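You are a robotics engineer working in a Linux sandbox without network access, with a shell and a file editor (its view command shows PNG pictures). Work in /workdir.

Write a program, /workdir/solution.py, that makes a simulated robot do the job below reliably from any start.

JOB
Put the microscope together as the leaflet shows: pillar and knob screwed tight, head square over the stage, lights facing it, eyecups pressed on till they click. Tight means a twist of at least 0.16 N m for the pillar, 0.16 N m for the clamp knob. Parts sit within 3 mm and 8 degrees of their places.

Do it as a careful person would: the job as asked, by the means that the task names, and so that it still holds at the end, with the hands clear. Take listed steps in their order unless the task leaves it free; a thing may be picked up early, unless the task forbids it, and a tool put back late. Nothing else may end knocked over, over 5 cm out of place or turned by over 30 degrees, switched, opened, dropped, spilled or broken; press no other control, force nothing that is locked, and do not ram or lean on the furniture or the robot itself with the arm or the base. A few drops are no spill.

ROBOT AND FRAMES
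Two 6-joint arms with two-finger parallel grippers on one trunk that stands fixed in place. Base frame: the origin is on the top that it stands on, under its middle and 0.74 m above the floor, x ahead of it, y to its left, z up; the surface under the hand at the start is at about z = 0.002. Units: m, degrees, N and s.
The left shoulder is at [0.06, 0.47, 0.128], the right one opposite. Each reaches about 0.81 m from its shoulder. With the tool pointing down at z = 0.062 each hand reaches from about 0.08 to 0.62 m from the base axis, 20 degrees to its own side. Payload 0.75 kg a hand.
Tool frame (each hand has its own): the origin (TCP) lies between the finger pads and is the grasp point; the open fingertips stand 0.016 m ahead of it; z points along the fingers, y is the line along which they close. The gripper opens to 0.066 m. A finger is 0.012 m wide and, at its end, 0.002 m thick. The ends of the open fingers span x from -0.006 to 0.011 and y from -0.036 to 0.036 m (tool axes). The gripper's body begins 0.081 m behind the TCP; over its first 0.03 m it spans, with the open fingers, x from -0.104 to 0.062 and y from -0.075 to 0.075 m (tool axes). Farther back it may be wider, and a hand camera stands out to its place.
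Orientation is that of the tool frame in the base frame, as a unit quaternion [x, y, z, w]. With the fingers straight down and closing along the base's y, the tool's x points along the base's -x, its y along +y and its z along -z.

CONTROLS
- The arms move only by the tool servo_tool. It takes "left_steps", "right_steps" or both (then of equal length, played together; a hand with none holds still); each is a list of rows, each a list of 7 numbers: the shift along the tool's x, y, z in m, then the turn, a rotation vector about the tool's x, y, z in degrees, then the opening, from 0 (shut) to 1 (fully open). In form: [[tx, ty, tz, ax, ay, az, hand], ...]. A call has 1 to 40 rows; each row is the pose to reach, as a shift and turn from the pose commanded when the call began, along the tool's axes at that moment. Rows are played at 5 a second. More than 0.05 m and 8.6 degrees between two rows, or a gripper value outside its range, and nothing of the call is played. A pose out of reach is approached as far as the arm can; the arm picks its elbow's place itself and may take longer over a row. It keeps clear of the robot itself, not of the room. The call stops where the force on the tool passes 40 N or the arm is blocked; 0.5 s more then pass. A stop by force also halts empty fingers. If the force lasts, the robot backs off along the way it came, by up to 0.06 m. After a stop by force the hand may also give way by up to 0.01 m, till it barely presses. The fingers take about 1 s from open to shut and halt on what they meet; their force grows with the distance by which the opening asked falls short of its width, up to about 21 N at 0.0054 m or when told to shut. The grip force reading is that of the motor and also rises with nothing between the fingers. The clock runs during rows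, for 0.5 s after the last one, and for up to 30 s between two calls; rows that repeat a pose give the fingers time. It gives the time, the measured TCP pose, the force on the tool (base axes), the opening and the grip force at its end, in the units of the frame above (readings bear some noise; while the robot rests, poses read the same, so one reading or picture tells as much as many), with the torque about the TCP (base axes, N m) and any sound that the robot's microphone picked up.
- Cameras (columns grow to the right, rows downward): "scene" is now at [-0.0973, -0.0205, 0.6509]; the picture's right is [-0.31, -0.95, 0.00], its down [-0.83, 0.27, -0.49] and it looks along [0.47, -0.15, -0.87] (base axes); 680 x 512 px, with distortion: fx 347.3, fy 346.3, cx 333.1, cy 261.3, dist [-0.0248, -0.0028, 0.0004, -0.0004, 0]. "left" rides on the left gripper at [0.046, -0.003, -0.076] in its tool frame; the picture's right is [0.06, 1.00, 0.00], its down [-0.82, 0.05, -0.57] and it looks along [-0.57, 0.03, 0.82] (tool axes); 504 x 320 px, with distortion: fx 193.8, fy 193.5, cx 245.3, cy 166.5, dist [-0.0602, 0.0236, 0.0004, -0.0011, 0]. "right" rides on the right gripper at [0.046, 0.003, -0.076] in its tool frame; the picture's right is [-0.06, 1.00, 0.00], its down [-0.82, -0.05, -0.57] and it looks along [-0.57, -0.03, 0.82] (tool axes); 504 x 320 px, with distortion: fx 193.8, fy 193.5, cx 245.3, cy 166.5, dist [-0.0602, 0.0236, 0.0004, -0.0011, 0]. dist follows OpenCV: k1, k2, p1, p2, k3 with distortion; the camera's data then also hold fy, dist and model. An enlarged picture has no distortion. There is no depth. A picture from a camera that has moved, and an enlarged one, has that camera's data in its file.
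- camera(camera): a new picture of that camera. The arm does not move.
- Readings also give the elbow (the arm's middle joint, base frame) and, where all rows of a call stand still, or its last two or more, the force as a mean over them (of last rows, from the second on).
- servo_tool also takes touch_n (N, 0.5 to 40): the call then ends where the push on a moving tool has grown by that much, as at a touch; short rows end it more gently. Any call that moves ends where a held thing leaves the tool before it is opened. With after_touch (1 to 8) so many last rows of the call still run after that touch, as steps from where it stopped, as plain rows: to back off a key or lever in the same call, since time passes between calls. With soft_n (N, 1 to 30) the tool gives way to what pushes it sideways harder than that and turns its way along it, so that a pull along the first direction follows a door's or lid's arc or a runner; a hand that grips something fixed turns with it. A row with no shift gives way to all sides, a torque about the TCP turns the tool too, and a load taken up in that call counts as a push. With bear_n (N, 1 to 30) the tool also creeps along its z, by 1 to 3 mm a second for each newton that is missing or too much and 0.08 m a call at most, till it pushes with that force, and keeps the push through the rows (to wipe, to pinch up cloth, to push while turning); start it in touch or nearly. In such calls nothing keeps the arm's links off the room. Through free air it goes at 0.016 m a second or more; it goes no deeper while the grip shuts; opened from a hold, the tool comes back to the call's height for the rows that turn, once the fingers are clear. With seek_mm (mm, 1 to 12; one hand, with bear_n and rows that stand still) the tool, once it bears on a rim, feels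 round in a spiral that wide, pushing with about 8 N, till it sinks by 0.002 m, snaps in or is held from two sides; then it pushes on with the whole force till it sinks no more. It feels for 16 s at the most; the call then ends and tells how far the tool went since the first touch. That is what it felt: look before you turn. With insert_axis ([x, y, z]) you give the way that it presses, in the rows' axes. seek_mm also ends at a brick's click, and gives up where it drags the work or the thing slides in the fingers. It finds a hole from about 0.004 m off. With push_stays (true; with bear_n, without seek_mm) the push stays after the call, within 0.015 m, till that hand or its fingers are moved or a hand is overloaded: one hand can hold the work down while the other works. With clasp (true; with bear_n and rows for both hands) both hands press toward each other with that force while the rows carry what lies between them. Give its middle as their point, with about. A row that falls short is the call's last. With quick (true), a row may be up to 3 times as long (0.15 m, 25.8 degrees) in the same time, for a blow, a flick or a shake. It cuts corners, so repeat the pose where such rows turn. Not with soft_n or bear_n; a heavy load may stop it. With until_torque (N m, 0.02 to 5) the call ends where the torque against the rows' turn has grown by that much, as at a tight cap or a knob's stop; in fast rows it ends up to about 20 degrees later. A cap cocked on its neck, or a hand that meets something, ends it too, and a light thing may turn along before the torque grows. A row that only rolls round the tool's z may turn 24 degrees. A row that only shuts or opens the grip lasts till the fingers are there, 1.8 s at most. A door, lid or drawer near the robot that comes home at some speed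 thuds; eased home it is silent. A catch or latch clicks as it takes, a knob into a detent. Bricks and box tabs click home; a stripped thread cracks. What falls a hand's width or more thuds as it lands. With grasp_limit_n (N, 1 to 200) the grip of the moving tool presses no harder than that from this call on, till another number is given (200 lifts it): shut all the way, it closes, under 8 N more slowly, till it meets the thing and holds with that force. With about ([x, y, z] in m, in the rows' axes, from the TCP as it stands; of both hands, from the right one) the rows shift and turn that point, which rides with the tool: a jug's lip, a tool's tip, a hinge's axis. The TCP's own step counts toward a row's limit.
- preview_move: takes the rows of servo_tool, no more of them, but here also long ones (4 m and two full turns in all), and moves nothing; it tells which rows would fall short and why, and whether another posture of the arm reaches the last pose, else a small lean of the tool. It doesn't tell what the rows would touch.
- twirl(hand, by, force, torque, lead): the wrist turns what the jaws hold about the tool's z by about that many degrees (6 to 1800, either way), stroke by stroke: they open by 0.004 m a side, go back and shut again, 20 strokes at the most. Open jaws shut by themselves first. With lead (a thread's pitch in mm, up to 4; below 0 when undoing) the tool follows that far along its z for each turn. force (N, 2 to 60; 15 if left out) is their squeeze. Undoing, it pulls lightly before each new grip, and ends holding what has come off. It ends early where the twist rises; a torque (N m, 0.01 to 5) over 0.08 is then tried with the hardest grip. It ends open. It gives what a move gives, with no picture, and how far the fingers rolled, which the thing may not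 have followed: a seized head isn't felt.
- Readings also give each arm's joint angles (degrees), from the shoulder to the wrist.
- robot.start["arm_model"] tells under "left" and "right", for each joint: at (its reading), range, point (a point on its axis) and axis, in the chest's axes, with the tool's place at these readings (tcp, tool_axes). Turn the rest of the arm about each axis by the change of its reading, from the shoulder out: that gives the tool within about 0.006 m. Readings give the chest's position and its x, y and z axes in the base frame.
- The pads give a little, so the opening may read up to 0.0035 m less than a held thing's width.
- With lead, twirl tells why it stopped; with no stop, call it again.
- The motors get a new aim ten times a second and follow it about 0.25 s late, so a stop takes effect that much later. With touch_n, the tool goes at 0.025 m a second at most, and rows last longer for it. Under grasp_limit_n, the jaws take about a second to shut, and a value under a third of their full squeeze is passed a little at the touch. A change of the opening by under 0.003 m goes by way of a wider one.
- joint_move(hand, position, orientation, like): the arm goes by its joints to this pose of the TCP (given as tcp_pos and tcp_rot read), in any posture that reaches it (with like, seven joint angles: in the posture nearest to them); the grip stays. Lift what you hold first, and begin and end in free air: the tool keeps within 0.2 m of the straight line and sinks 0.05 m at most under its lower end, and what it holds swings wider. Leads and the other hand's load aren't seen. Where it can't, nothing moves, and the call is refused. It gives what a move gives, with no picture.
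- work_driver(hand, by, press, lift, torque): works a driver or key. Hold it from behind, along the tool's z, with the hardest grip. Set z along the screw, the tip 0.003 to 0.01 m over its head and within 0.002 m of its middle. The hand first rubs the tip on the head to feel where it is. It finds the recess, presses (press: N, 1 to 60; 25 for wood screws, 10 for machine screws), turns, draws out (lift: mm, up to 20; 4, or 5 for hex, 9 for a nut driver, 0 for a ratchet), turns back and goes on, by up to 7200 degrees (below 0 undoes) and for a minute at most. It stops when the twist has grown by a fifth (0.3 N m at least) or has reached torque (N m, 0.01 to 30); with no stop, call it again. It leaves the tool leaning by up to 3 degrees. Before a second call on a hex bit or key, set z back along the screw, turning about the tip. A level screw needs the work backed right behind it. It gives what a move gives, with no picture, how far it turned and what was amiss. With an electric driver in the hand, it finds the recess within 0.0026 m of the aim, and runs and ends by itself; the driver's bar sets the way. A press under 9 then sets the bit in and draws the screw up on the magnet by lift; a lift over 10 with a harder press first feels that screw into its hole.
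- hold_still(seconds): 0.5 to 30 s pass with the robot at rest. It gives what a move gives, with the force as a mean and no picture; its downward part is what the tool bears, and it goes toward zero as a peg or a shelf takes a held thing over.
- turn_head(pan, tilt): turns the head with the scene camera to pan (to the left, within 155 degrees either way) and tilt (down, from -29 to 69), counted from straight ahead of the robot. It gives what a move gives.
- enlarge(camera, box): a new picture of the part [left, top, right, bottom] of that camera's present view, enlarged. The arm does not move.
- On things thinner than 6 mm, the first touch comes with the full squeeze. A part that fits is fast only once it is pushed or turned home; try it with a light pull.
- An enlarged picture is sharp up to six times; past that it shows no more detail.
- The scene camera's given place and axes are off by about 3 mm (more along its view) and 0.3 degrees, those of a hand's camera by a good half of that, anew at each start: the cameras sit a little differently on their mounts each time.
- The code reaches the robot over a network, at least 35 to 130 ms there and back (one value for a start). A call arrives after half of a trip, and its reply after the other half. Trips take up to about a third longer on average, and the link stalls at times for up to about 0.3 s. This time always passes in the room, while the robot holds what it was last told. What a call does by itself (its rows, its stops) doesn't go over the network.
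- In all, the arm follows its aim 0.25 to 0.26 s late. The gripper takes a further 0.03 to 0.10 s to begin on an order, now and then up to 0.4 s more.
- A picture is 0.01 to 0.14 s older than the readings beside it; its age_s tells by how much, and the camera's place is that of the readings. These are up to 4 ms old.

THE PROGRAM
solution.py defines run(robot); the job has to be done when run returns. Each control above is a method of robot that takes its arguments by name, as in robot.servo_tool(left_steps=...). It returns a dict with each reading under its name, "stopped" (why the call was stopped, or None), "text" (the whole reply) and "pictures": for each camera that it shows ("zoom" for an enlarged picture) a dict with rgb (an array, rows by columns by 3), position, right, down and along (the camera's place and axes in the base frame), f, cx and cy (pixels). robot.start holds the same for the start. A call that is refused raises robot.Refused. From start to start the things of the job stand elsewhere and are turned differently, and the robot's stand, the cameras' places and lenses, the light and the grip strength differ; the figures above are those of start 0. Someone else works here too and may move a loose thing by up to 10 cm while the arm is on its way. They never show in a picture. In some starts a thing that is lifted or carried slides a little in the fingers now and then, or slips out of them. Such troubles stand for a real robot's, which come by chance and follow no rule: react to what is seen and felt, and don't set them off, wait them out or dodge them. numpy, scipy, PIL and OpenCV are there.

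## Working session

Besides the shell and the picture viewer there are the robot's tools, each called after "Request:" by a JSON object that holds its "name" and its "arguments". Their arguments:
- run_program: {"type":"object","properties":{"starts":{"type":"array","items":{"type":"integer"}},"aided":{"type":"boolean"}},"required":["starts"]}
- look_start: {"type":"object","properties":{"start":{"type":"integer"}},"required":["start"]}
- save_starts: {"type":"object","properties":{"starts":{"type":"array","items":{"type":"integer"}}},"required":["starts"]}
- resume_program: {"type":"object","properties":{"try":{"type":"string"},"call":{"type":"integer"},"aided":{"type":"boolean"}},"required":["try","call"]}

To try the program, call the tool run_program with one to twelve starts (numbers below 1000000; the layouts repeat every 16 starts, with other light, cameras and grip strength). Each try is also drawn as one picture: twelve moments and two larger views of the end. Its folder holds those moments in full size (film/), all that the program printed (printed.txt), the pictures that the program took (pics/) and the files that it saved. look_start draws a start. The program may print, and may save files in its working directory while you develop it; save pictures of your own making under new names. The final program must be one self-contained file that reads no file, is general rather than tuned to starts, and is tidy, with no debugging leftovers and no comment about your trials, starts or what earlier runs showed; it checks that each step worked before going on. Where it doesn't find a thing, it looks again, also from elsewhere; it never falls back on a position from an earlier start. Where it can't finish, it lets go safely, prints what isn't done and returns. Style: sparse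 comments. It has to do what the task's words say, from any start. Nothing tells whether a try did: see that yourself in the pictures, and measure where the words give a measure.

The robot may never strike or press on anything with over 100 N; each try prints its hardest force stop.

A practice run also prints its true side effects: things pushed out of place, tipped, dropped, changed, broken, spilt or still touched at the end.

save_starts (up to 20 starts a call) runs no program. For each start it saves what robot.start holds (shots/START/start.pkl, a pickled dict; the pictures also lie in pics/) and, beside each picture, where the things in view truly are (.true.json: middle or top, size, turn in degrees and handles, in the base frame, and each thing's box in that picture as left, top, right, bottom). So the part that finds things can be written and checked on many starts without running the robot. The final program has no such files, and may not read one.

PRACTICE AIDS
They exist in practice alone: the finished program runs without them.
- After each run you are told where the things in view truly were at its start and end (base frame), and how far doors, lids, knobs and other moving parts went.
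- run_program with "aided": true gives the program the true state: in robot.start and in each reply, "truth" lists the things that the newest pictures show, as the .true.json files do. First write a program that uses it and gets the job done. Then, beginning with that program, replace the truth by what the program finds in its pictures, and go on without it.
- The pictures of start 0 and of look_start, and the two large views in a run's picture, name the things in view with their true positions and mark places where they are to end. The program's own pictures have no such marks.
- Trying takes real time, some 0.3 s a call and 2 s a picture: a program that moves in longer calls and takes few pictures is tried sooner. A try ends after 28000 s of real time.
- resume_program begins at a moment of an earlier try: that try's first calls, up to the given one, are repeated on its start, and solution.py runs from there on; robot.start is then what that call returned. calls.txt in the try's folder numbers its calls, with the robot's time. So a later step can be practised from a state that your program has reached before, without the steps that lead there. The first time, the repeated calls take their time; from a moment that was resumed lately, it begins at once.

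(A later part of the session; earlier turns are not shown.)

```bash
cd /workdir; d=$(ls -d runs/* | tail -1); cat $d/printed.txt; ls $d/pics | wc -l
```

```text
/workdir/runs/003_start0 2 ['Refused', 'start']
## joint_move {'hand': 'right', 'position': [0.32, -0.2, 0.2], 'orientation': [-0.17364817766693036, 0.9848077530122081, 0.0, 0.0]} 1.46 [] ['stopped', 'text', 'time_s', 'head pan, tilt', 'truth', 'pictures']
time_s: 1.3
right_tcp_pos: [0.3205, -0.2008, 0.1984]
right_tcp_rot: [-0.168, 0.986, -0.004, -0.004]
right_force: [0.5, 1.1, 1.5]
right_torque: [0.0, 0.07, -0.08]
right_grip_width: 0.066
right_finger_force: 0.0
right_joint angles: [46.0, 3.5, 0.0, 91.4, -0.1, 85.7, 26.7]
right_elbow: [0.1133, -0.4146, 0.4203]
## hold_still {'seconds': 1} 1.2 [] ['stopped', 'text', 'time_s', 'head pan, tilt', 'truth', 'pictures']
time_s: 2.9
right_tcp_pos: [0.3203, -0.2009, 0.1965]
right_tcp_rot: [-0.169, 0.986, -0.003, -0.005]
right_force: [0.4, 0.8, 1.7]
right_mean force: [1.04, 0.95, 2.47]
right_torque: [-0.07, 0.03, -0.05]
right_grip_width: 0.066
right_finger_force: 0.1
right_joint angles: [46.0, 3.6, 0.0, 91.7, 0.0, 85.5, 26.4]
right_elbow: [0.1133, -0.4146, 0.4203]
## servo_tool {'right_steps': [[0, 0, 0.02, 0, 0, 0, 1]]} 0.62 [] ['stopped', 'text', 'time_s', 'head pan, tilt', 'truth', 'pictures']
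time_s: 3.7
right_tcp_pos: [0.3199, -0.2011, 0.1786]
right_tcp_rot: [-0.17, 0.985, -0.003, -0.004]
right_force: [0.5, 0.3, 2.1]
right_torque: [-0.06, -0.02, -0.02]
right_grip_width: 0.066
right_finger_force: 0.0
right_joint angles: [46.0, 3.8, 0.0, 94.8, 0.0, 82.0, 26.4]
right_elbow: [0.1164, -0.4117, 0.4237]
right joints allow a turn about the tool's z of: [150.0, -200.0]
## preview_move {'right_steps': [[0, 0, 0.02, 0, 0, 0, 1], [-0.5, 0, 0, 0, 0, 0, 1]]} 0.32 [] ['stopped', 'text', 'truth', 'pictures']
right hand would fall short: row 2 (row 2: the arm is stretched; short by 0.304 m and 0.0 degrees; no clear posture reaches the last pose from here)
## camera {'camera': 'right'} 1.11 ['right'] ['stopped', 'text', 'taken', 'truth', 'pictures']
taken
{'position': array([ 0.2761, -0.2142,  0.2552]), 'right': array([-0.2768,  0.961 , -0.005 ]), 'down': array([0.7903, 0.2307, 0.5677]), 'along': array([ 0.5467,  0.1531, -0.8232]), 'f': 193.8, 'cx': 245.3, 'cy': 166.5, 'fy': 193.5, 'dist': array([-0.0602,  0.0236,  0.0004, -0.0011,  0.    ]), 'model': 'radial', 'age_s': 0.132}
## enlarge {'camera': 'right', 'box': [150, 50, 350, 177]} 0.98 ['zoom'] ['stopped', 'text', '2.43 times; it has an f, cx and cy of its own', 'truth', 'pictures']
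2.43 times; it has an f, cx and cy of its own
{'position': array([ 0.2761, -0.2142,  0.2551]), 'right': array([-0.2768,  0.961 , -0.005 ]), 'down': array([0.7903, 0.2306, 0.5678]), 'along': array([ 0.5467,  0.1532, -0.8232]), 'f': 470.9, 'cx': 239.1, 'cy': 293.0, 'age_s': 0.122} (319, 504, 3)
## enlarge {'camera': 'right', 'box': [200, 50, 260, 177]} 0.75 ['zoom'] ['stopped', 'text', '2.46 times; it has an f, cx and cy of its own', 'truth', 'pictures']
2.46 times; it has an f, cx and cy of its own
{'position': array([ 0.2761, -0.2141,  0.255 ]), 'right': array([-0.2768,  0.961 , -0.0051]), 'down': array([0.7904, 0.2308, 0.5675]), 'along': array([ 0.5465,  0.153 , -0.8234]), 'f': 475.9, 'cx': 290.1, 'cy': 293.0, 'age_s': 0.111} (319, 504, 3)
## enlarge {'camera': 'scene', 'box': [300, 200, 330, 230]} 1.63 ['zoom'] ['stopped', 'text', '14.75 times; it has an f, cx and cy of its own', 'truth', 'pictures']
14.75 times; it has an f, cx and cy of its own
{'position': array([-0.0973, -0.0205,  0.6509]), 'right': array([-0.3112, -0.9503,  0.    ]), 'down': array([-0.8275,  0.271 , -0.4917]), 'along': array([ 0.4673, -0.153 , -0.8708]), 'f': 5122.5, 'cx': 607.4, 'cy': 942.3, 'age_s': 0.135} (513, 680, 3)
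## turn_head {'pan': -25, 'tilt': 55} 0.78 [] ['stopped', 'text', 'time_s', 'head pan, tilt', 'truth', 'pictures']
time_s: 5.3
right_tcp_pos: [0.3201, -0.2009, 0.1774]
right_tcp_rot: [-0.17, 0.985, -0.003, -0.004]
right_force: [-0.3, 0.7, 2.1]
right_torque: [-0.07, 0.03, -0.04]
right_grip_width: 0.066
right_finger_force: 0.0
right_joint angles: [46.0, 3.9, 0.0, 94.9, 0.0, 81.8, 26.4]
right_elbow: [0.1155, -0.4113, 0.4208]
## servo_tool {'right_steps': [[0, 0, 0.0, 0, 0, 0, 0]]} 1.99 [] ['stopped', 'text', 'time_s', 'head pan, tilt', 'truth', 'pictures']
time_s: 6.9
right_tcp_pos: [0.3197, -0.2006, 0.1764]
right_tcp_rot: [-0.173, 0.985, -0.004, -0.006]
right_force: [0.1, -0.5, 1.0]
right_mean force: [-0.22, -0.26, 1.02]
right_torque: [0.0, -0.05, -0.03]
right_grip_width: 0.0002
right_finger_force: 16.6
right_joint angles: [46.0, 4.1, 0.0, 94.9, 0.1, 81.8, 26.1]
right_elbow: [0.1155, -0.4113, 0.4208]
right joints allow a turn about the tool's z of: [150.0, -200.0]
## camera {'camera': 'right'} 1.17 ['right'] ['stopped', 'text', 'taken', 'truth', 'pictures']
taken
[0.3197, -0.2006, 0.1762] [-0.173, 0.985, -0.004, -0.006] [46.0, 4.1, 0.0, 95.0, 0.1, 81.8, 26.1] [0.5, 0.4, 1.3]
[0.3196, -0.2007, 0.1761] [-0.173, 0.985, -0.004, -0.006] [46.0, 4.1, 0.0, 95.0, 0.1, 81.8, 26.1] [1.7, 2.0, 1.6]
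[0.3188, -0.2016, 0.1737] [-0.172, 0.985, -0.005, -0.008] [46.0, 4.1, 0.0, 95.4, 0.1, 81.7, 26.1] [3.7, 3.0, 1.0]
[0.3173, -0.2022, 0.1712] [-0.173, 0.985, -0.007, -0.01] [46.1, 4.1, 0.0, 95.9, 0.0, 81.4, 26.2] [4.6, 3.5, 0.1]
[0.3168, -0.2024, 0.1709] [-0.173, 0.985, -0.007, -0.01] [46.2, 4.0, 0.0, 96.1, 0.0, 81.4, 26.3] [5.5, 2.9, 1.0]
[0.3163, -0.2025, 0.1714] [-0.172, 0.985, -0.007, -0.009] [46.2, 3.9, 0.0, 96.1, 0.0, 81.4, 26.3] [3.6, 3.3, 0.8]
[0.3149, -0.2034, 0.1712] [-0.173, 0.985, -0.007, -0.01] [46.3, 3.6, 0.0, 96.5, 0.0, 81.3, 26.4] [3.9, 3.7, 0.5]
[0.3142, -0.2038, 0.1716] [-0.173, 0.985, -0.007, -0.009] [46.3, 3.5, 0.0, 96.6, 0.0, 81.3, 26.4] [4.5, 4.0, 1.0]
[0.3126, -0.2034, 0.1716] [-0.173, 0.985, -0.007, -0.009] [46.5, 3.3, 0.0, 96.8, 0.0, 81.3, 26.6] [3.7, 4.3, 1.2]
[0.3121, -0.2037, 0.1715] [-0.172, 0.985, -0.007, -0.009] [46.5, 3.2, 0.0, 96.9, 0.0, 81.3, 26.7] [4.8, 3.9, 1.4]
[0.3116, -0.204, 0.1719] [-0.172, 0.985, -0.007, -0.009] [46.6, 3.1, 0.0, 97.1, 0.0, 81.2, 26.7] [5.0, 3.1, 2.0]
[0.3107, -0.2047, 0.172] [-0.172, 0.985, -0.007, -0.009] [46.6, 2.9, 0.0, 97.3, 0.0, 81.2, 26.7] [4.6, 3.6, 1.6]
[0.3094, -0.2039, 0.1718] [-0.172, 0.985, -0.007, -0.009] [46.8, 2.9, 0.0, 97.4, 0.0, 81.2, 27.0] [4.2, 3.0, 1.1]
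[0.3091, -0.2035, 0.1718] [-0.172, 0.985, -0.007, -0.009] [46.9, 2.8, 0.0, 97.4, 0.0, 81.1, 27.0] [4.6, 3.1, 1.2]
[0.3085, -0.2029, 0.1717] [-0.172, 0.985, -0.007, -0.009] [47.0, 2.8, 0.0, 97.4, 0.0, 81.1, 27.2] [1.4, 1.6, -0.3]
[0.3079, -0.2025, 0.1717] [-0.172, 0.985, -0.007, -0.009] [47.2, 2.8, 0.0, 97.4, 0.0, 81.1, 27.3] [2.5, 2.2, 0.8]
[0.3069, -0.2015, 0.1718] [-0.172, 0.985, -0.007, -0.009] [47.4, 2.8, 0.0, 97.4, 0.0, 81.1, 27.5] [0.7, -1.3, 0.0]
[0.3068, -0.2014, 0.1719] [-0.172, 0.985, -0.007, -0.009] [47.4, 2.8, 0.0, 97.4, 0.0, 81.1, 27.5] [0.1, 0.0, -0.2]
[0.306, -0.2005, 0.1718] [-0.172, 0.985, -0.007, -0.009] [47.6, 2.8, 0.0, 97.4, 0.0, 81.1, 27.7] [0.4, 0.2, -0.5]
[0.3054, -0.1999, 0.1719] [-0.173, 0.985, -0.007, -0.009] [47.7, 2.8, 0.0, 97.4, 0.0, 81.1, 27.8] [-0.9, -2.0, -0.8]
[0.305, -0.1994, 0.172] [-0.172, 0.985, -0.007, -0.009] [47.8, 2.8, 0.0, 97.4, 0.0, 81.1, 27.9] [-0.9, -2.2, -1.1]
[0.3044, -0.1987, 0.172] [-0.173, 0.985, -0.007, -0.009] [48.0, 2.8, 0.0, 97.4, 0.0, 81.1, 28.1] [-3.0, -4.9, -2.5]
[0.3036, -0.1983, 0.1724] [-0.173, 0.985, -0.007, -0.009] [48.1, 2.8, 0.0, 97.3, 0.0, 81.2, 28.2] [-1.9, -4.2, -2.4]
[0.3037, -0.1968, 0.1731] [-0.173, 0.985, -0.007, -0.008] [48.3, 2.9, 0.0, 97.1, 0.0, 81.2, 28.4] [-3.1, -3.3, -2.6]
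[0.3037, -0.1967, 0.1733] [-0.173, 0.985, -0.007, -0.008] [48.3, 2.9, 0.0, 97.0, 0.0, 81.2, 28.4] [-3.0, -4.3, -1.7]
[0.3036, -0.1969, 0.1737] [-0.173, 0.985, -0.007, -0.009] [48.3, 2.9, 0.0, 96.9, 0.0, 81.5, 28.4] [-2.8, -3.9, -2.4]
[0.3039, -0.1966, 0.1751] [-0.173, 0.985, -0.007, -0.009] [48.3, 2.9, 0.0, 96.6, 0.0, 81.7, 28.4] [-2.6, -4.2, -2.3]
[0.3034, -0.1967, 0.1754] [-0.172, 0.985, -0.008, -0.009] [48.3, 3.0, 0.0, 96.6, 0.0, 81.9, 28.4] [-2.4, -3.5, -2.7]
[0.3033, -0.1967, 0.1755] [-0.173, 0.985, -0.008, -0.009] [48.3, 3.0, 0.0, 96.5, 0.0, 82.0, 28.4] [-1.5, -2.9, -2.6]
[0.3033, -0.1967, 0.1768] [-0.173, 0.985, -0.008, -0.009] [48.4, 3.0, 0.0, 96.3, 0.0, 82.2, 28.4] [-3.3, -3.1, -1.7]
[0.303, -0.1969, 0.1774] [-0.173, 0.985, -0.009, -0.01] [48.4, 3.0, 0.0, 96.1, 0.0, 82.5, 28.5] [-3.1, -2.6, -3.2]
[0.3033, -0.1963, 0.1788] [-0.173, 0.985, -0.008, -0.01] [48.4, 3.0, 0.0, 95.9, 0.0, 82.6, 28.5] [-2.4, -3.7, -2.1]
[0.3031, -0.1965, 0.179] [-0.173, 0.985, -0.009, -0.011] [48.4, 3.0, 0.0, 95.9, 0.0, 82.8, 28.5] [-1.5, -1.8, -2.3]
[0.3029, -0.1966, 0.1792] [-0.173, 0.985, -0.009, -0.011] [48.4, 3.0, 0.0, 95.8, 0.0, 83.0, 28.5] [-1.2, -3.1, -1.5]
[0.3034, -0.196, 0.1811] [-0.173, 0.985, -0.009, -0.01] [48.4, 3.0, 0.0, 95.5, 0.0, 83.1, 28.5] [-1.8, -1.6, -2.7]
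[0.3032, -0.1962, 0.1819] [-0.173, 0.985, -0.009, -0.011] [48.4, 3.0, 0.0, 95.3, 0.0, 83.4, 28.5] [-0.7, -2.3, -1.7]
16
```

View /tmp/a.png

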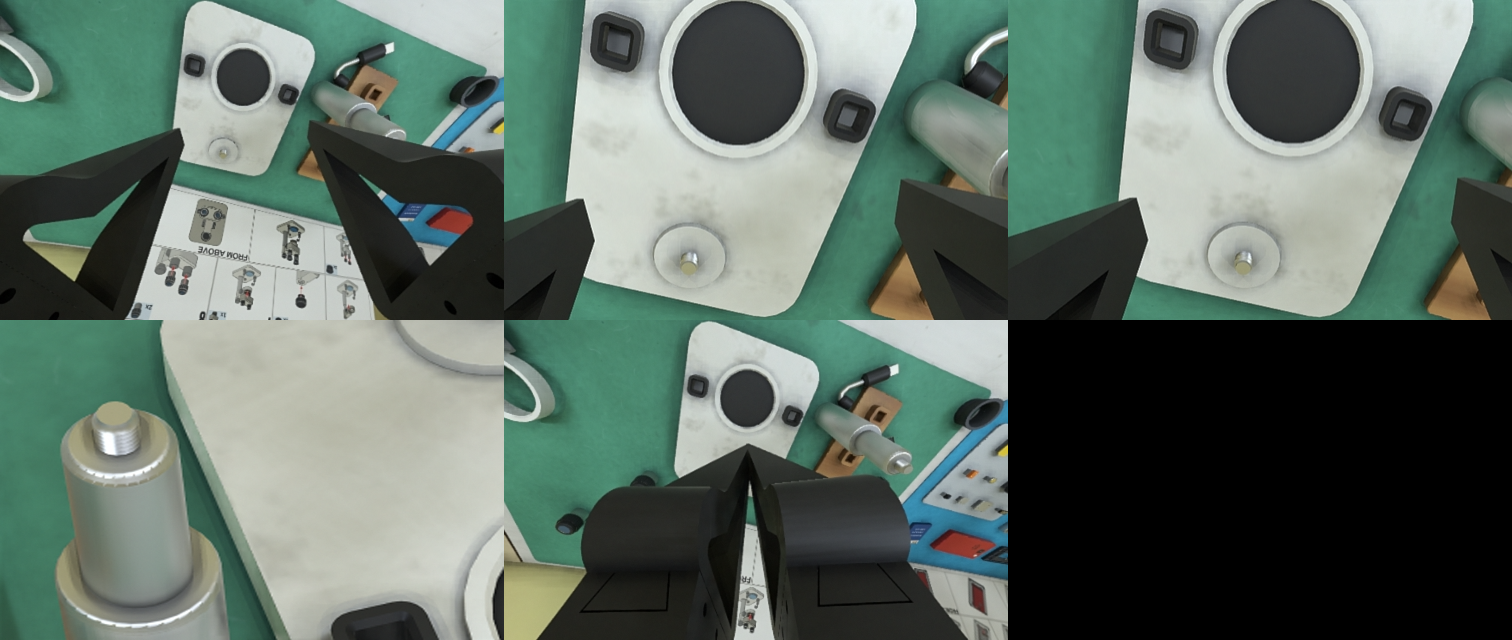

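```bash
mkdir -p /workdir/src /workdir/dev; cd /workdir
cat > src/a_geom.py <<'EOF'
import numpy as np
import cv2
from scipy.spatial.transform import Rotation

MM = 0.001
EX, EY, EZ = np.eye(3)


def vec(*a):
    return np.array(a, float)


def unit(v):
    return v / (np.linalg.norm(v, axis=-1, keepdims=True) + 1e-12)


def norm(v):
    return float(np.linalg.norm(v))


def rot(axis, degrees=None):
    v = np.asarray(axis, float)
    return cv2.Rodrigues(v if degrees is None else unit(v) * np.radians(degrees))[0]


def rotvec(R):
    return Rotation.from_matrix(R[:3, :3]).as_rotvec()


def pose(R=None, p=None):
    T = np.eye(4)
    if R is not None:
        T[:3, :3] = R[:3, :3]
    if p is not None:
        T[:3, 3] = p
    return T


def shift(*p):
    return pose(p=np.ravel(p))


def inv(T):
    return pose(T[:3, :3].T, -T[:3, :3].T @ T[:3, 3])


def apply(T, points):
    return points @ T[:3, :3].T + T[:3, 3]


def gap(A, B):
    """Shift and turn (rotation vector) that take pose A to pose B, in the base's axes."""
    return np.r_[B[:3, 3] - A[:3, 3], rotvec(B[:3, :3] @ A[:3, :3].T)]


def moved(T, d):
    return pose(rot(d[3:]) @ T[:3, :3], T[:3, 3] + d[:3])


def turned(T, axis, degrees, about=None):
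    about = T[:3, 3] if about is None else about
    R = rot(axis, degrees)
    return pose(R, about - R @ about) @ T


def angle(a, b):
    return float(np.degrees(np.arccos(np.clip(unit(a) @ unit(b), -1, 1))))


def swing(a, b):
    """The least rotation that takes direction a to direction b."""
    axis = np.cross(a, b)
    if norm(axis) < 1e-9:
        axis = np.cross(a, EX if abs(unit(a)[0]) < 0.9 else EY)
    return rot(axis, angle(a, b))


def heading(v):
    return float(np.degrees(np.arctan2(v[1], v[0])))


def level(degrees):
    return vec(np.cos(np.radians(degrees)), np.sin(np.radians(degrees)), 0)


def wrap(degrees):
    return (degrees + 180) % 360 - 180


def tool_axes(along, closing):
    z = unit(along)
    y = unit(closing - z * (closing @ z))
    return np.column_stack([np.cross(y, z), y, z])
EOF
cat > src/b_kin.py <<'EOF'


SHOULDER = {'left': vec(0.06, 0.47, 0.128), 'right': vec(0.06, -0.47, 0.128)}
UPPER_ARM, FOREARM, HAND = vec(0.06, 0, 0.3), 0.3, 0.2
LIMITS = np.array([[-175, 175], [-104, 70], [2, 178], [-175, 175], [-105, 126], [-175, 175]], float)
MIRROR = {'left': vec(-1, 1, 1, -1, 1, -1), 'right': np.ones(6)}
FLANGE = np.column_stack([-EZ, EY, EX])


def chain(side, q):
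    """The tool's pose, and each joint's place and axis, at joint angles q."""
    R0 = rot(EZ, q[0])
    R2 = R0 @ rot(EY, q[1] + q[2] - 90)
    R4 = R2 @ rot(EX, q[3]) @ rot(EY, q[4])
    shoulder = SHOULDER[side]
    elbow = shoulder + R0 @ rot(EY, q[1]) @ UPPER_ARM
    wrist = elbow + FOREARM * R2[:, 0]
    tool = pose(R4 @ rot(EX, q[5]) @ FLANGE, wrist + HAND * R4[:, 0])
    places = np.array([shoulder, shoulder, elbow, wrist, wrist, wrist])
    return tool, places, np.array([EZ, R0[:, 1], R0[:, 1], R2[:, 0], R4[:, 1], R4[:, 0]])


def joints_for(side, T):
    """Joint angles for a tool pose (elbow up, wrist bent down), or None if it is too far."""
    w = T[:3, 3] - HAND * T[:3, 2] - SHOULDER[side]
    upper, d = norm(UPPER_ARM), norm(w)
    if not 0.1 < d < upper + FOREARM - 0.002:
        return None
    lean = np.degrees(np.arctan2(UPPER_ARM[0], UPPER_ARM[2]))
    q0 = heading(w)
    q1 = np.degrees(np.arctan2(norm(w[:2]), w[2]) - np.arccos((upper ** 2 + d ** 2 - FOREARM ** 2) / (2 * upper * d))) - lean
    q2 = np.degrees(np.arccos((d ** 2 - upper ** 2 - FOREARM ** 2) / (2 * upper * FOREARM))) + lean
    M = (rot(EZ, q0) @ rot(EY, q1 + q2 - 90)).T @ T[:3, :3] @ FLANGE.T
    return np.r_[q0, q1, q2, np.degrees([np.arctan2(M[1, 0], -M[2, 0]), np.arccos(np.clip(M[0, 0], -1, 1)),
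                                         np.arctan2(M[0, 1], M[0, 2])])]
EOF
cat > dev/collect1.py <<'EOF'


import pickle
def margin(q):
    return -1 if q is None else min((q - LIMITS[:, 0]).min(), (LIMITS[:, 1] - q).min())
def run(robot):
    log = []
    truth = [t for t in robot.start['truth'] if t['name'] not in ('keypad', 'back cover', 'earpiece', 'display')]
    def zoom_on(cam, pic, P, size):
        c = np.array([pic['right'], pic['down'], pic['along']]) @ (np.array(P) - pic['position'])
        if c[2] < 0.03: return
        u, v = pic['cx'] + pic['f'] * c[0] / c[2], pic['cy'] + pic['f'] * c[1] / c[2]
        H, W = pic['rgb'].shape[:2]
        h = max(size * pic['f'] / c[2] + (0 if cam == 'scene' else 30), H / 6); w = h * W / H
        if not (0 < u < W and 0 < v < H) or h > H * .6: return
        u = np.clip(u, w / 2, W - w / 2); v = np.clip(v, h / 2, H - h / 2)
        return robot.enlarge(camera=cam, box=[int(u - w / 2), int(v - h / 2), int(u + w / 2), int(v + h / 2)])['pictures']['zoom']
    def go(side, T):
        q = joints_for(side, T)
        if margin(q) < 2:
            print('no', side, T[:3, 3], q); return None
        m = q * MIRROR[side]
        try:
            robot.joint_move(hand=side, position=T[:3, 3].tolist(), orientation=Rotation.from_matrix(T[:3, :3]).as_quat().tolist(), like=[m[0], m[1], 0, *m[2:]])
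        except robot.Refused as e:
            print('refused', e); return None
        r = robot.hold_still(seconds=1.5)
        got = np.delete(r[side + '_joint angles'], 2) * MIRROR[side]
        Tr = pose(Rotation.from_quat(r[side + '_tcp_rot']).as_matrix(), r[side + '_tcp_pos'])
        print(side, np.round(q, 1), np.round(got - q, 1), np.round(gap(chain(side, got)[0], Tr) * 1000, 1))
        return r
    def T_(p, tilt, az, roll=0):
        z = -EZ * np.cos(np.radians(tilt)) + level(az) * np.sin(np.radians(tilt))
        return pose(tool_axes(z, level(az + 90)) @ rot(EZ, roll), p)
    home = {'left': T_([0.25, 0.5, 0.3], 0, 0), 'right': T_([0.25, -0.62, 0.3], 0, -30)}
    go('left', home['left']); go('right', home['right'])
    sc = robot.camera(camera='scene')['pictures']['scene']
    ent = {'cam': 'scene', 'pics': [sc], 'names': ['all']}
    for t in truth:
        z = zoom_on('scene', sc, t['centre'], max(t['size']) * 1.3)
        if z: ent['pics'].append(z); ent['names'].append(t['name'])
    log.append(ent)
    views = [('right', T_([0.27, -0.36, 0.2], 0, 30), True), ('right', T_([0.3, -0.28, 0.2], 0, 30, 150), True),
             ('right', T_([0.25, -0.42, 0.2], 35, 50), True), ('right', T_([0.36, -0.05, 0.2], 0, 60), True),
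             ('right', T_([0.42, -0.42, 0.16], 35, 150), True),
             ('left', T_([0.3, 0.08, 0.2], 0, -60), True), ('left', T_([0.3, 0.2, 0.12], 40, -80), True), ('left', T_([0.2, -0.05, 0.19], 50, -80), True)]
    for yaw in (-90, 0, 60, 140):
        for p in ([0.3, -0.2, 0.2], [0.38, -0.25, 0.3]):
            views.append(('right', T_(p, 0, 45, yaw), False))
    for az in (0, 90, 180, 270):
        views.append(('right', T_(vec(0.34, -0.22, 0.22) - 0.1 * level(az), 30, az), False))
        views.append(('right', T_(vec(0.34, -0.22, 0.25) - 0.15 * level(az), 30, az, 180), False))
    for roll in (-60, 0, 60, 150):
        views.append(('left', T_([0.28, -0.05, 0.22], 25, -70, roll), False))
    last = None
    for side, T, zoom in views:
        if last and last != side: go(last, home[last])
        last = side
        r = go(side, T)
        if r is None: continue
        pic = robot.camera(camera=side)['pictures'][side]
        ent = {'cam': side, 'pics': [pic], 'names': ['all'], 'read': {k: v for k, v in r.items() if k not in ('pictures', 'text')}}
        for t in truth:
            if (zoom and norm(np.array(t['centre']) - pic['position']) < 0.4) or t['name'] == 'microscope base':
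                z = zoom_on(side, pic, t['centre'], max(t['size']) * 1.1)
                if z: ent['pics'].append(z); ent['names'].append(t['name'])
        log.append(ent)
    pickle.dump({'log': log, 'truth': truth}, open('data.pkl', 'wb'))
EOF
cat src/a_geom.py src/b_kin.py dev/collect1.py > solution.py
```

```text
(no output)
```

Request:
{"name": "run_program", "arguments": {"starts": [0,9], "aided": true}}

```text
start 0: the program ran to its end; ended at 130 s after 142 calls; force stops 0; side effects: none; picture: runs/004_start0/film.png
truly, at the start (base frame, m): microscope base middle [0.345, -0.195, 0.019], turned -90.0 degrees; gooseneck light middle [0.256, -0.064, 0.011], turned 39.0 degrees; gooseneck light middle [0.307, -0.017, 0.015], turned 171.0 degrees; stage plate middle [0.093, -0.092, 0.004], turned 170.0 degrees; focus bracket middle [0.333, -0.456, 0.025], turned 123.0 degrees; microscope head middle [0.15, -0.322, 0.052], turned 162.0 degrees; eyepiece middle [0.456, -0.302, 0.022], turned 15.0 degrees; eyepiece middle [0.56, -0.412, 0.022], turned 26.0 degrees; pillar middle [0.299, -0.092, 0.076], turned -88.0 degrees; clamp knob middle [0.371, 0.036, 0.014], turned -83.0 degrees; eyecup middle [0.447, 0.041, 0.012], turned -33.0 degrees; eyecup middle [0.238, 0.095, 0.012], turned -125.0 degrees; keypad middle [0.308, 0.54, 0.015], turned -87.0 degrees; back cover middle [0.452, 0.34, 0.008], turned -2.0 degrees; earpiece middle [0.354, 0.311, 0.015], turned -90.0 degrees; display middle [0.308, 0.62, 0.015], turned -94.0 degrees
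truly, at the end (base frame, m): microscope base middle [0.345, -0.195, 0.019], turned -90.0 degrees; gooseneck light middle [0.256, -0.064, 0.011], turned 39.0 degrees; gooseneck light middle [0.307, -0.017, 0.015], turned 171.0 degrees; stage plate middle [0.093, -0.092, 0.004], turned 170.0 degrees; focus bracket middle [0.333, -0.456, 0.025], turned 123.0 degrees; microscope head middle [0.15, -0.322, 0.052], turned 162.0 degrees; eyepiece middle [0.456, -0.302, 0.022], turned 15.0 degrees; eyepiece middle [0.56, -0.412, 0.022], turned 26.0 degrees; pillar middle [0.299, -0.092, 0.076], turned -88.0 degrees; clamp knob middle [0.371, 0.036, 0.014], turned -83.0 degrees; eyecup middle [0.447, 0.041, 0.012], turned -33.0 degrees; eyecup middle [0.238, 0.095, 0.012], turned -125.0 degrees; peg rack middle [0.339, -0.04, 0.013], turned -93.0 degrees; earphone jack middle [0.308, 0.175, 0.016], turned -90.0 degrees; sim card middle [0.26, 0.187, 0.013], turned -90.0 degrees; black patch lead middle [0.336, -0.635, 0.003]
  91.9   1.6] [ 0.2  0.6  0.8 -0.2  0.3  0.5] [-0.1  0.2  0.1  1.1 -0.4  0.8]
left [-33.4  -9.9 132.3 -48.7  38.5  80.7] [-0.5  1.2 -0.1  0.7  0.  -0.7] [ 0.   0.6  0.3  0.9 -1.3  0.7]
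left [-72.9   8.3 100.7 -14.7  21.9  18.2] [ 0.2  0.4  1.1 -0.6  0.4  1.1] [-0.1  0.5  0.4 -0.7 -0.   0.5]
left [  9.  -29.7 103.9   0.  105.8   9. ] [-0.4  0.6  0.2 -0.2 -0.3  0.4] [-0.3  0.1  0.3  0.7 -0.1  2.9]
right [ 48.4   0.5  94.8   0.   84.7 -86.6] [-0.2  0.5  0.8  0.   0.3  0.4] [-0.1 -0.3  0.1  0.7  0.7 -1.6]
right [  34.5    7.8   66.2    0.   106.  -100.5] [ 0.3  0.4  1.  -0.1  0.1  0.5] [-0.1 -0.1  0.1  1.4  0.8 -1. ]
right [48.4  0.5 94.8  0.  84.7  3.4] [-0.4  1.4  0.   0.1  0.2 -0.4] [-0.4 -0.1  0.4  1.2 -1.6  0.7]
right [ 34.5   7.8  66.2   0.  106.  -10.5] [0.1 0.5 0.8 0.1 0.2 0.4] [-0.4 -0.1  0.6 -0.1  0.  -1. ]
right [48.4  0.5 94.8  0.  84.7 63.4] [-0.2  1.2  0.2  0.  -0.1 -0.5] [-0.5 -0.4  0.3 -1.1  1.3 -2.1]
right [ 34.5   7.8  66.2   0.  106.   49.5] [ 0.2  0.4  1.1  0.  -0.2  0.3] [-0.2 -0.7  0.6 -0.9 -0.7 -1.3]
right [ 48.4   0.5  94.8   0.   84.7 143.4] [-0.2  1.2  0.1  0.   0.1 -0.3] [-0.1 -0.3  0.3 -0.8  1.5 -0.8]
right [ 34.5   7.8  66.2   0.  106.  129.5] [0.3 0.4 0.9 0.  0.1 0.2] [-0.2 -0.7  0.  -2.2  0.4 -2.2]
right [ 72.3 -17.9 115.3 -29.6  74.8  78.2] [-0.3  0.8  0.2  0.4  0.   0.3] [-0.1 -0.4 -0.   1.  -1.7 -1.2]
right [ 83.2 -20.4 111.7 -29.9  85.4 -95.3] [-0.2  0.8  1.   0.1 -0.1  0.3] [-0.4 -0.4 -0.2 -0.8  1.3 -1.5]
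right [ 10.1 -13.7 111.5  30.2  78.2 -85.1] [ 0.2  0.4  0.7 -0.6  0.2 -0.2] [-0.5  0.2 -0.2  0.6  0.9 -0.6]
right [  0.  -15.  107.   30.   88.3  89. ] [ 0.3  0.8  0.7 -0.2 -0.  -0.2] [-0.6 -0.2 -0.3 -0.7  0.7 -0.4]
no right [ 0.44 -0.22  0.22] [  27.51200262   46.70292195   23.18868565   19.26651424  135.5746279
 -141.70584226]
no right [ 0.49 -0.22  0.25] None
no right [ 0.34 -0.12  0.22] [ 58.1092082   40.20356077  35.35667424 -19.82244325 128.83438953
 138.94460694]
no right [ 0.34 -0.07  0.25] None
right [-38.3 -20.6  97.1   0.  103.5  -8.3] [ 0.2  0.8  1.   0.2 -0.   0.2] [-0.   0.1  0.4 -1.8 -1.1 -1.1]
left [-66.6  25.1  59.8  -1.5  70.2 -56.3] [0.1 0.8 0.5 0.  0.6 0.1] [-0.6  0.6  0.6  0.3  0.4  0.4]
left [-66.6  25.1  59.8  -1.5  70.2   3.7] [ 0.1  0.9  0.4  0.   0.3 -0.2] [-0.4  0.5  0.9 -0.4  1.1 -0.1]
left [-66.6  25.1  59.8  -1.5  70.2  63.7] [ 0.1  0.9  0.4  0.   0.2 -0.2] [-0.5  0.4  0.7 -0.8 -1.2 -0.9]
left [-66.6  25.1  59.8  -1.5  70.2 153.7] [ 0.1  0.9  0.4  0.1 -0.1 -0.3] [-0.4  0.4  0.3  0.4 -1.7 -1.3]

start 9: the program ran to its end; ended at 125 s after 143 calls; force stops 0; side effects: none; picture: runs/004_start9/film.png
truly, at the start (base frame, m): microscope base middle [0.31, -0.181, 0.019], turned -100.0 degrees; gooseneck light middle [0.216, 0.007, 0.009], turned -58.0 degrees; gooseneck light middle [0.5, -0.018, 0.01], turned -14.0 degrees; stage plate middle [0.131, 0.005, 0.004], turned -110.0 degrees; focus bracket middle [0.381, -0.435, 0.025], turned 75.0 degrees; microscope head middle [0.172, -0.342, 0.052], turned -20.0 degrees; eyepiece middle [0.22, -0.431, 0.022], turned -146.0 degrees; eyepiece middle [0.275, -0.34, 0.022], turned 31.0 degrees; pillar middle [0.458, 0.046, 0.076], turned 157.0 degrees; clamp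 knob middle [0.339, 0.044, 0.014], turned 161.0 degrees; eyecup middle [0.337, -0.307, 0.012], turned -101.0 degrees; eyecup middle [0.476, -0.304, 0.012], turned -156.0 degrees; keypad middle [0.308, 0.54, 0.015], turned -87.0 degrees; back cover middle [0.452, 0.34, 0.008], turned -2.0 degrees; earpiece middle [0.354, 0.311, 0.015], turned -90.0 degrees; display middle [0.308, 0.62, 0.015], turned -94.0 degrees
truly, at the end (base frame, m): microscope base middle [0.31, -0.181, 0.019], turned -100.0 degrees; gooseneck light middle [0.216, 0.007, 0.009], turned -58.0 degrees; gooseneck light middle [0.5, -0.018, 0.01], turned -14.0 degrees; stage plate middle [0.131, 0.005, 0.004], turned -110.0 degrees; focus bracket middle [0.381, -0.435, 0.025], turned 75.0 degrees; microscope head middle [0.172, -0.342, 0.052], turned -20.0 degrees; eyepiece middle [0.22, -0.431, 0.022], turned -146.0 degrees; eyepiece middle [0.275, -0.34, 0.022], turned 31.0 degrees; pillar middle [0.458, 0.046, 0.076], turned 157.0 degrees; clamp knob middle [0.339, 0.044, 0.014], turned 161.0 degrees; eyecup middle [0.337, -0.307, 0.012], turned -101.0 degrees; eyecup middle [0.476, -0.304, 0.012], turned -156.0 degrees; peg rack middle [0.299, -0.052, 0.013], turned -91.0 degrees; earphone jack middle [0.308, 0.175, 0.016], turned -90.0 degrees; black patch lead middle [0.336, -0.635, 0.003]; sim card middle [0.26, 0.187, 0.013], turned -90.0 degrees
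   1.6] [ 0.1  0.5  0.9 -0.  -0.1  0.3] [-0.   0.5  0.2 -0.6  0.3  1.7]
left [-33.4  -9.9 132.3 -48.7  38.5  80.7] [-0.3  1.1 -0.1  0.8  0.1 -0.5] [-0.3  0.4  0.4 -0.4 -0.2  0.9]
left [-72.9   8.3 100.7 -14.7  21.9  18.2] [-0.1  0.5  0.8  1.   0.6 -0.8] [ 0.4  0.6  0.2 -0.1 -0.8  1.2]
left [  9.  -29.7 103.9   0.  105.8   9. ] [-0.1  0.6  0.1 -0.1 -0.1  0.4] [ 0.  -0.3 -0.4 -0.7 -0.1  1.2]
right [ 48.4   0.5  94.8   0.   84.7 -86.6] [-0.3  0.4  0.8  0.   0.2  0.5] [-0.4 -0.3 -0.  -0.8  0.4  0.1]
right [  34.5    7.8   66.2    0.   106.  -100.5] [ 0.3  0.5  0.8 -0.1  0.1  0.2] [-0.5 -0.5  0.6 -0.4  0.4 -1.8]
right [48.4  0.5 94.8  0.  84.7  3.4] [-0.2  1.4  0.2 -0.1 -0.  -0.2] [-0.  -0.4  0.7  0.6 -2.4  0.3]
right [ 34.5   7.8  66.2   0.  106.  -10.5] [ 0.2  0.2  1.2 -0.1 -0.2  0.2] [-0.1 -0.3  0.2  0.1 -0.1 -0.9]
right [48.4  0.5 94.8  0.  84.7 63.4] [-0.5  1.4  0.1  0.2 -0.  -0.8] [-0.4 -0.4  0.6  1.3 -2.   0.3]
right [ 34.5   7.8  66.2   0.  106.   49.5] [0.3 0.5 0.8 0.  0.1 0.2] [-0.1 -0.6  0.4 -1.8 -1.9 -0.8]
right [ 48.4   0.5  94.8   0.   84.7 143.4] [-0.3  1.3  0.1  0.1 -0.  -0.2] [-0.2 -0.5  0.4 -0.7 -1.3 -1.4]
right [ 34.5   7.8  66.2   0.  106.  129.5] [ 0.2  0.4  0.9  0.  -0.   0.4] [-0.4 -0.5  0.  -1.8  0.4 -1.2]
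right [ 72.3 -17.9 115.3 -29.6  74.8  78.2] [-0.4  1.2  0.   0.5  0.   0.2] [-0.2 -0.3  0.4  0.8 -0.1 -1.7]
right [ 83.2 -20.4 111.7 -29.9  85.4 -95.3] [-0.2  1.   0.9  0.2 -0.   0.4] [-0.4 -0.2 -0.1 -0.1  1.2 -1.5]
right [ 10.1 -13.7 111.5  30.2  78.2 -85.1] [ 0.4  0.2  0.9 -0.7 -0.  -0.2] [-0.8  0.1  0.1  1.7  0.5  0.7]
right [  0.  -15.  107.   30.   88.3  89. ] [ 0.2  1.   0.9 -0.2 -0.  -0.7] [-0.5 -0.3  0.1 -0.9  0.  -2.8]
no right [ 0.44 -0.22  0.22] [  27.51200262   46.70292195   23.18868565   19.26651424  135.5746279
 -141.70584226]
no right [ 0.49 -0.22  0.25] None
no right [ 0.34 -0.12  0.22] [ 58.1092082   40.20356077  35.35667424 -19.82244325 128.83438953
 138.94460694]
no right [ 0.34 -0.07  0.25] None
right [-38.3 -20.6  97.1   0.  103.5  -8.3] [0.2 0.9 0.8 0.2 0.1 0.1] [-0.   0.1  0.2 -1.8 -1.1 -0.9]
left [-66.6  25.1  59.8  -1.5  70.2 -56.3] [-0.   0.5  1.   0.   0.1  0.4] [-0.1  0.6  0.1  0.3 -0.4  1. ]
left [-66.6  25.1  59.8  -1.5  70.2   3.7] [-0.   0.7  0.6  0.1  0.4 -0.3] [-0.2  0.3  0.5 -0.6  0.6  1.4]
left [-66.6  25.1  59.8  -1.5  70.2  63.7] [-0.   0.8  0.5  0.   0.1 -0.1] [-0.2  0.6  0.7  0.6  0.2  2.4]
left [-66.6  25.1  59.8  -1.5  70.2 153.7] [-0.   0.8  0.5  0.   0.2  0. ] [-0.2  0.6  0.6 -0.1  0.9  1.1]
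```

```bash
cd /workdir; ls runs; cat runs/004*/printed.txt | head -50; df -h /workdir /tmp
```

```text
002_start0
003_start0
004_start0
004_start9
left [  9.  -29.7 103.9   0.  105.8   9. ] [-0.4  0.8  0.   0.2  0.  -0.1] [-0.3 -0.1  0.1  0.8 -0.3  2.3]
right [-38.3 -20.6  97.1   0.  103.5  -8.3] [ 0.1  0.8  0.1  0.   0.2 -0. ] [-0.2  0.3  0.4 -0.  -1.7 -2.1]
right [ 27.6 -22.9 118.2   0.   84.7  -2.4] [-0.2  0.9 -0.1  0.   0.2  0.1] [-0.4 -0.3 -0.1 -0.5  0.9 -0.8]
right [ 38.4  -9.8 106.3   0.   83.5 158.4] [-0.1  0.3  0.9  0.  -0.1 -0.4] [ 0.  -0.5  0.4 -1.6  0.2 -0.7]
right [-18.  -46.8 139.3  33.3  75.5 -73.2] [ 0.7  0.3  0.1 -0.8 -0.3  1. ] [-0.3  0.1 -0.1  1.8 -0.7  0.4]
right [ 54.5  35.4  42.6   0.  102.   -5.5] [-0.2  0.7  0.8  0.1  0.  -0.4] [-0.  -0.4  0.3  1.3  0.1 -1.1]
right [  -0.9   21.5   80.3   17.1  108.9 -149.8] [ 0.1  1.6  0.1 -0.3 -0.5  0.2] [-0.1  0.2  0.5  0.4 -0.4 -0.5]
right [-38.3 -20.6  97.1   0.  103.5  -8.3] [ 0.2  0.7  0.2  0.   0.1 -0.4] [-0.1 -0.1  0.2 -1.4 -1.7 -2.5]
left [-58.4  19.8  68.3   0.   91.9   1.6] [ 0.2  0.6  0.8 -0.2  0.3  0.5] [-0.1  0.2  0.1  1.1 -0.4  0.8]
left [-33.4  -9.9 132.3 -48.7  38.5  80.7] [-0.5  1.2 -0.1  0.7  0.  -0.7] [ 0.   0.6  0.3  0.9 -1.3  0.7]
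left [-72.9   8.3 100.7 -14.7  21.9  18.2] [ 0.2  0.4  1.1 -0.6  0.4  1.1] [-0.1  0.5  0.4 -0.7 -0.   0.5]
left [  9.  -29.7 103.9   0.  105.8   9. ] [-0.4  0.6  0.2 -0.2 -0.3  0.4] [-0.3  0.1  0.3  0.7 -0.1  2.9]
right [ 48.4   0.5  94.8   0.   84.7 -86.6] [-0.2  0.5  0.8  0.   0.3  0.4] [-0.1 -0.3  0.1  0.7  0.7 -1.6]
right [  34.5    7.8   66.2    0.   106.  -100.5] [ 0.3  0.4  1.  -0.1  0.1  0.5] [-0.1 -0.1  0.1  1.4  0.8 -1. ]
right [48.4  0.5 94.8  0.  84.7  3.4] [-0.4  1.4  0.   0.1  0.2 -0.4] [-0.4 -0.1  0.4  1.2 -1.6  0.7]
right [ 34.5   7.8  66.2   0.  106.  -10.5] [0.1 0.5 0.8 0.1 0.2 0.4] [-0.4 -0.1  0.6 -0.1  0.  -1. ]
right [48.4  0.5 94.8  0.  84.7 63.4] [-0.2  1.2  0.2  0.  -0.1 -0.5] [-0.5 -0.4  0.3 -1.1  1.3 -2.1]
right [ 34.5   7.8  66.2   0.  106.   49.5] [ 0.2  0.4  1.1  0.  -0.2  0.3] [-0.2 -0.7  0.6 -0.9 -0.7 -1.3]
right [ 48.4   0.5  94.8   0.   84.7 143.4] [-0.2  1.2  0.1  0.   0.1 -0.3] [-0.1 -0.3  0.3 -0.8  1.5 -0.8]
right [ 34.5   7.8  66.2   0.  106.  129.5] [0.3 0.4 0.9 0.  0.1 0.2] [-0.2 -0.7  0.  -2.2  0.4 -2.2]
right [ 72.3 -17.9 115.3 -29.6  74.8  78.2] [-0.3  0.8  0.2  0.4  0.   0.3] [-0.1 -0.4 -0.   1.  -1.7 -1.2]
right [ 83.2 -20.4 111.7 -29.9  85.4 -95.3] [-0.2  0.8  1.   0.1 -0.1  0.3] [-0.4 -0.4 -0.2 -0.8  1.3 -1.5]
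right [ 10.1 -13.7 111.5  30.2  78.2 -85.1] [ 0.2  0.4  0.7 -0.6  0.2 -0.2] [-0.5  0.2 -0.2  0.6  0.9 -0.6]
right [  0.  -15.  107.   30.   88.3  89. ] [ 0.3  0.8  0.7 -0.2 -0.  -0.2] [-0.6 -0.2 -0.3 -0.7  0.7 -0.4]
no right [ 0.44 -0.22  0.22] [  27.51200262   46.70292195   23.18868565   19.26651424  135.5746279
 -141.70584226]
no right [ 0.49 -0.22  0.25] None
no right [ 0.34 -0.12  0.22] [ 58.1092082   40.20356077  35.35667424 -19.82244325 128.83438953
 138.94460694]
no right [ 0.34 -0.07  0.25] None
right [-38.3 -20.6  97.1   0.  103.5  -8.3] [ 0.2  0.8  1.   0.2 -0.   0.2] [-0.   0.1  0.4 -1.8 -1.1 -1.1]
left [-66.6  25.1  59.8  -1.5  70.2 -56.3] [0.1 0.8 0.5 0.  0.6 0.1] [-0.6  0.6  0.6  0.3  0.4  0.4]
left [-66.6  25.1  59.8  -1.5  70.2   3.7] [ 0.1  0.9  0.4  0.   0.3 -0.2] [-0.4  0.5  0.9 -0.4  1.1 -0.1]
left [-66.6  25.1  59.8  -1.5  70.2  63.7] [ 0.1  0.9  0.4  0.   0.2 -0.2] [-0.5  0.4  0.7 -0.8 -1.2 -0.9]
left [-66.6  25.1  59.8  -1.5  70.2 153.7] [ 0.1  0.9  0.4  0.1 -0.1 -0.3] [-0.4  0.4  0.3  0.4 -1.7 -1.3]
left [  9.  -29.7 103.9   0.  105.8   9. ] [-0.4  0.7  0.1  0.2 -0.3 -0.3] [-0.7 -0.3  0.1 -0.  -1.1 -1.2]
right [-38.3 -20.6  97.1   0.  103.5  -8.3] [ 0.2  0.9  0.1 -0.1 -0.   0.2] [-0.2  0.3  0.1 -2.  -2.3 -1.8]
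right [ 27.6 -22.9 118.2   0.   84.7  -2.4] [-0.2  0.8  0.2 -0.1 -0.1 -0.2] [-0.7 -0.2  0.3  1.3 -0.7  0.1]
right [ 38.4  -9.8 106.3   0.   83.5 158.4] [-0.6  0.2  1.   0.1 -0.2 -0.6] [-0.4 -0.2  0.1 -2.4  1.5  0.3]
right [-18.  -46.8 139.3  33.3  75.5 -73.2] [ 0.2  0.4  0.1 -0.3  0.   0.2] [-0.5  0.2 -0.2  0.5  1.3 -1.4]
right [ 54.5  35.4  42.6   0.  102.   -5.5] [-0.1  0.4  1.4  0.  -0.4 -0.3] [ 0.1 -0.4  0.6  1.2 -2.  -1.7]
right [  -0.9   21.5   80.3   17.1  108.9 -149.8] [ 0.2  1.7 -0.  -0.4 -0.4  0.4] [-0.6 -0.1  0.6 -0.6  2.7  1.2]
right [-38.3 -20.6  97.1   0.  103.5  -8.3] [ 0.6  1.  -0.  -0.2  0.3 -0.2] [ 0.1  0.2  0.5 -0.3 -2.2 -1.4]
left [-58.4  19.8  68.3   0.   91.9   1.6] [ 0.1  0.5  0.9 -0.  -0.1  0.3] [-0.   0.5  0.2 -0.6  0.3  1.7]
left [-33.4  -9.9 132.3 -48.7  38.5  80.7] [-0.3  1.1 -0.1  0.8  0.1 -0.5] [-0.3  0.4  0.4 -0.4 -0.2  0.9]
left [-72.9   8.3 100.7 -14.7  21.9  18.2] [-0.1  0.5  0.8  1.   0.6 -0.8] [ 0.4  0.6  0.2 -0.1 -0.8  1.2]
left [  9.  -29.7 103.9   0.  105.8   9. ] [-0.1  0.6  0.1 -0.1 -0.1  0.4] [ 0.  -0.3 -0.4 -0.7 -0.1  1.2]
right [ 48.4   0.5  94.8   0.   84.7 -86.6] [-0.3  0.4  0.8  0.   0.2  0.5] [-0.4 -0.3 -0.  -0.8  0.4  0.1]
right [  34.5    7.8   66.2    0.   106.  -100.5] [ 0.3  0.5  0.8 -0.1  0.1  0.2] [-0.5 -0.5  0.6 -0.4  0.4 -1.8]
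right [48.4  0.5 94.8  0.  84.7  3.4] [-0.2  1.4  0.2 -0.1 -0.  -0.2] [-0.  -0.4  0.7  0.6 -2.4  0.3]
Filesystem      Size  Used Avail Use% Mounted on
/dev/vda        252G  1.6G   80G   2% /
/dev/vda        252G  1.6G   80G   2% /
```

```bash
cd /workdir; cat > dev/sheet.py <<'EOF'
import numpy as np, cv2
def sheet(ims, path, cols=3, size=(504, 320), labels=None):
    out = []
    for k, im in enumerate(ims):
        s = min(size[0] / im.shape[1], size[1] / im.shape[0])
        r = cv2.resize(im, None, fx=s, fy=s, interpolation=cv2.INTER_AREA if s < 1 else cv2.INTER_CUBIC)[:size[1], :size[0]]
        c = np.zeros((size[1], size[0], 3), np.uint8); c[:r.shape[0], :r.shape[1]] = r
        if labels: cv2.putText(c, str(labels[k]), (3, 14), 0, 0.5, (255, 0, 255), 1, cv2.LINE_AA)
        out.append(c)
    while len(out) % cols: out.append(out[0] * 0)
    cv2.imwrite(path, np.vstack([np.hstack(out[i:i + cols]) for i in range(0, len(out), cols)])[:, :, ::-1])
EOF
cat > /tmp/v.py <<'EOF'
import sys; sys.path.insert(0,'/workdir/dev')
from sheet import *
import pickle
groups={'goose':[], 'focus':[], 'microscope head':[], 'eyep':[], 'eyec':[], 'clamp':[], 'stage':[], 'pillar':[], 'microscope base':[]}
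for s in (0,9):
    D=pickle.load(open(f'/workdir/runs/004_start{s}/data.pkl','rb'))
    for i,e in enumerate(D['log']):
        for j,(p,n) in enumerate(zip(e['pics'],e['names'])):
            for g in groups:
                if n.startswith(g): groups[g].append((p['rgb'],f'{s}/{i}/{j}'))
for g,v in groups.items():
    print(g,len(v))
    v=v[:20]
    sheet([a for a,b in v],f'/tmp/g_{g.replace(" ","_")}.png',4,(378,240),[b for a,b in v])
EOF
python3 /tmp/v.py
```

```text
goose 16
focus 7
microscope head 7
eyep 13
eyec 17
clamp 8
stage 5
pillar 8
microscope base 38
```

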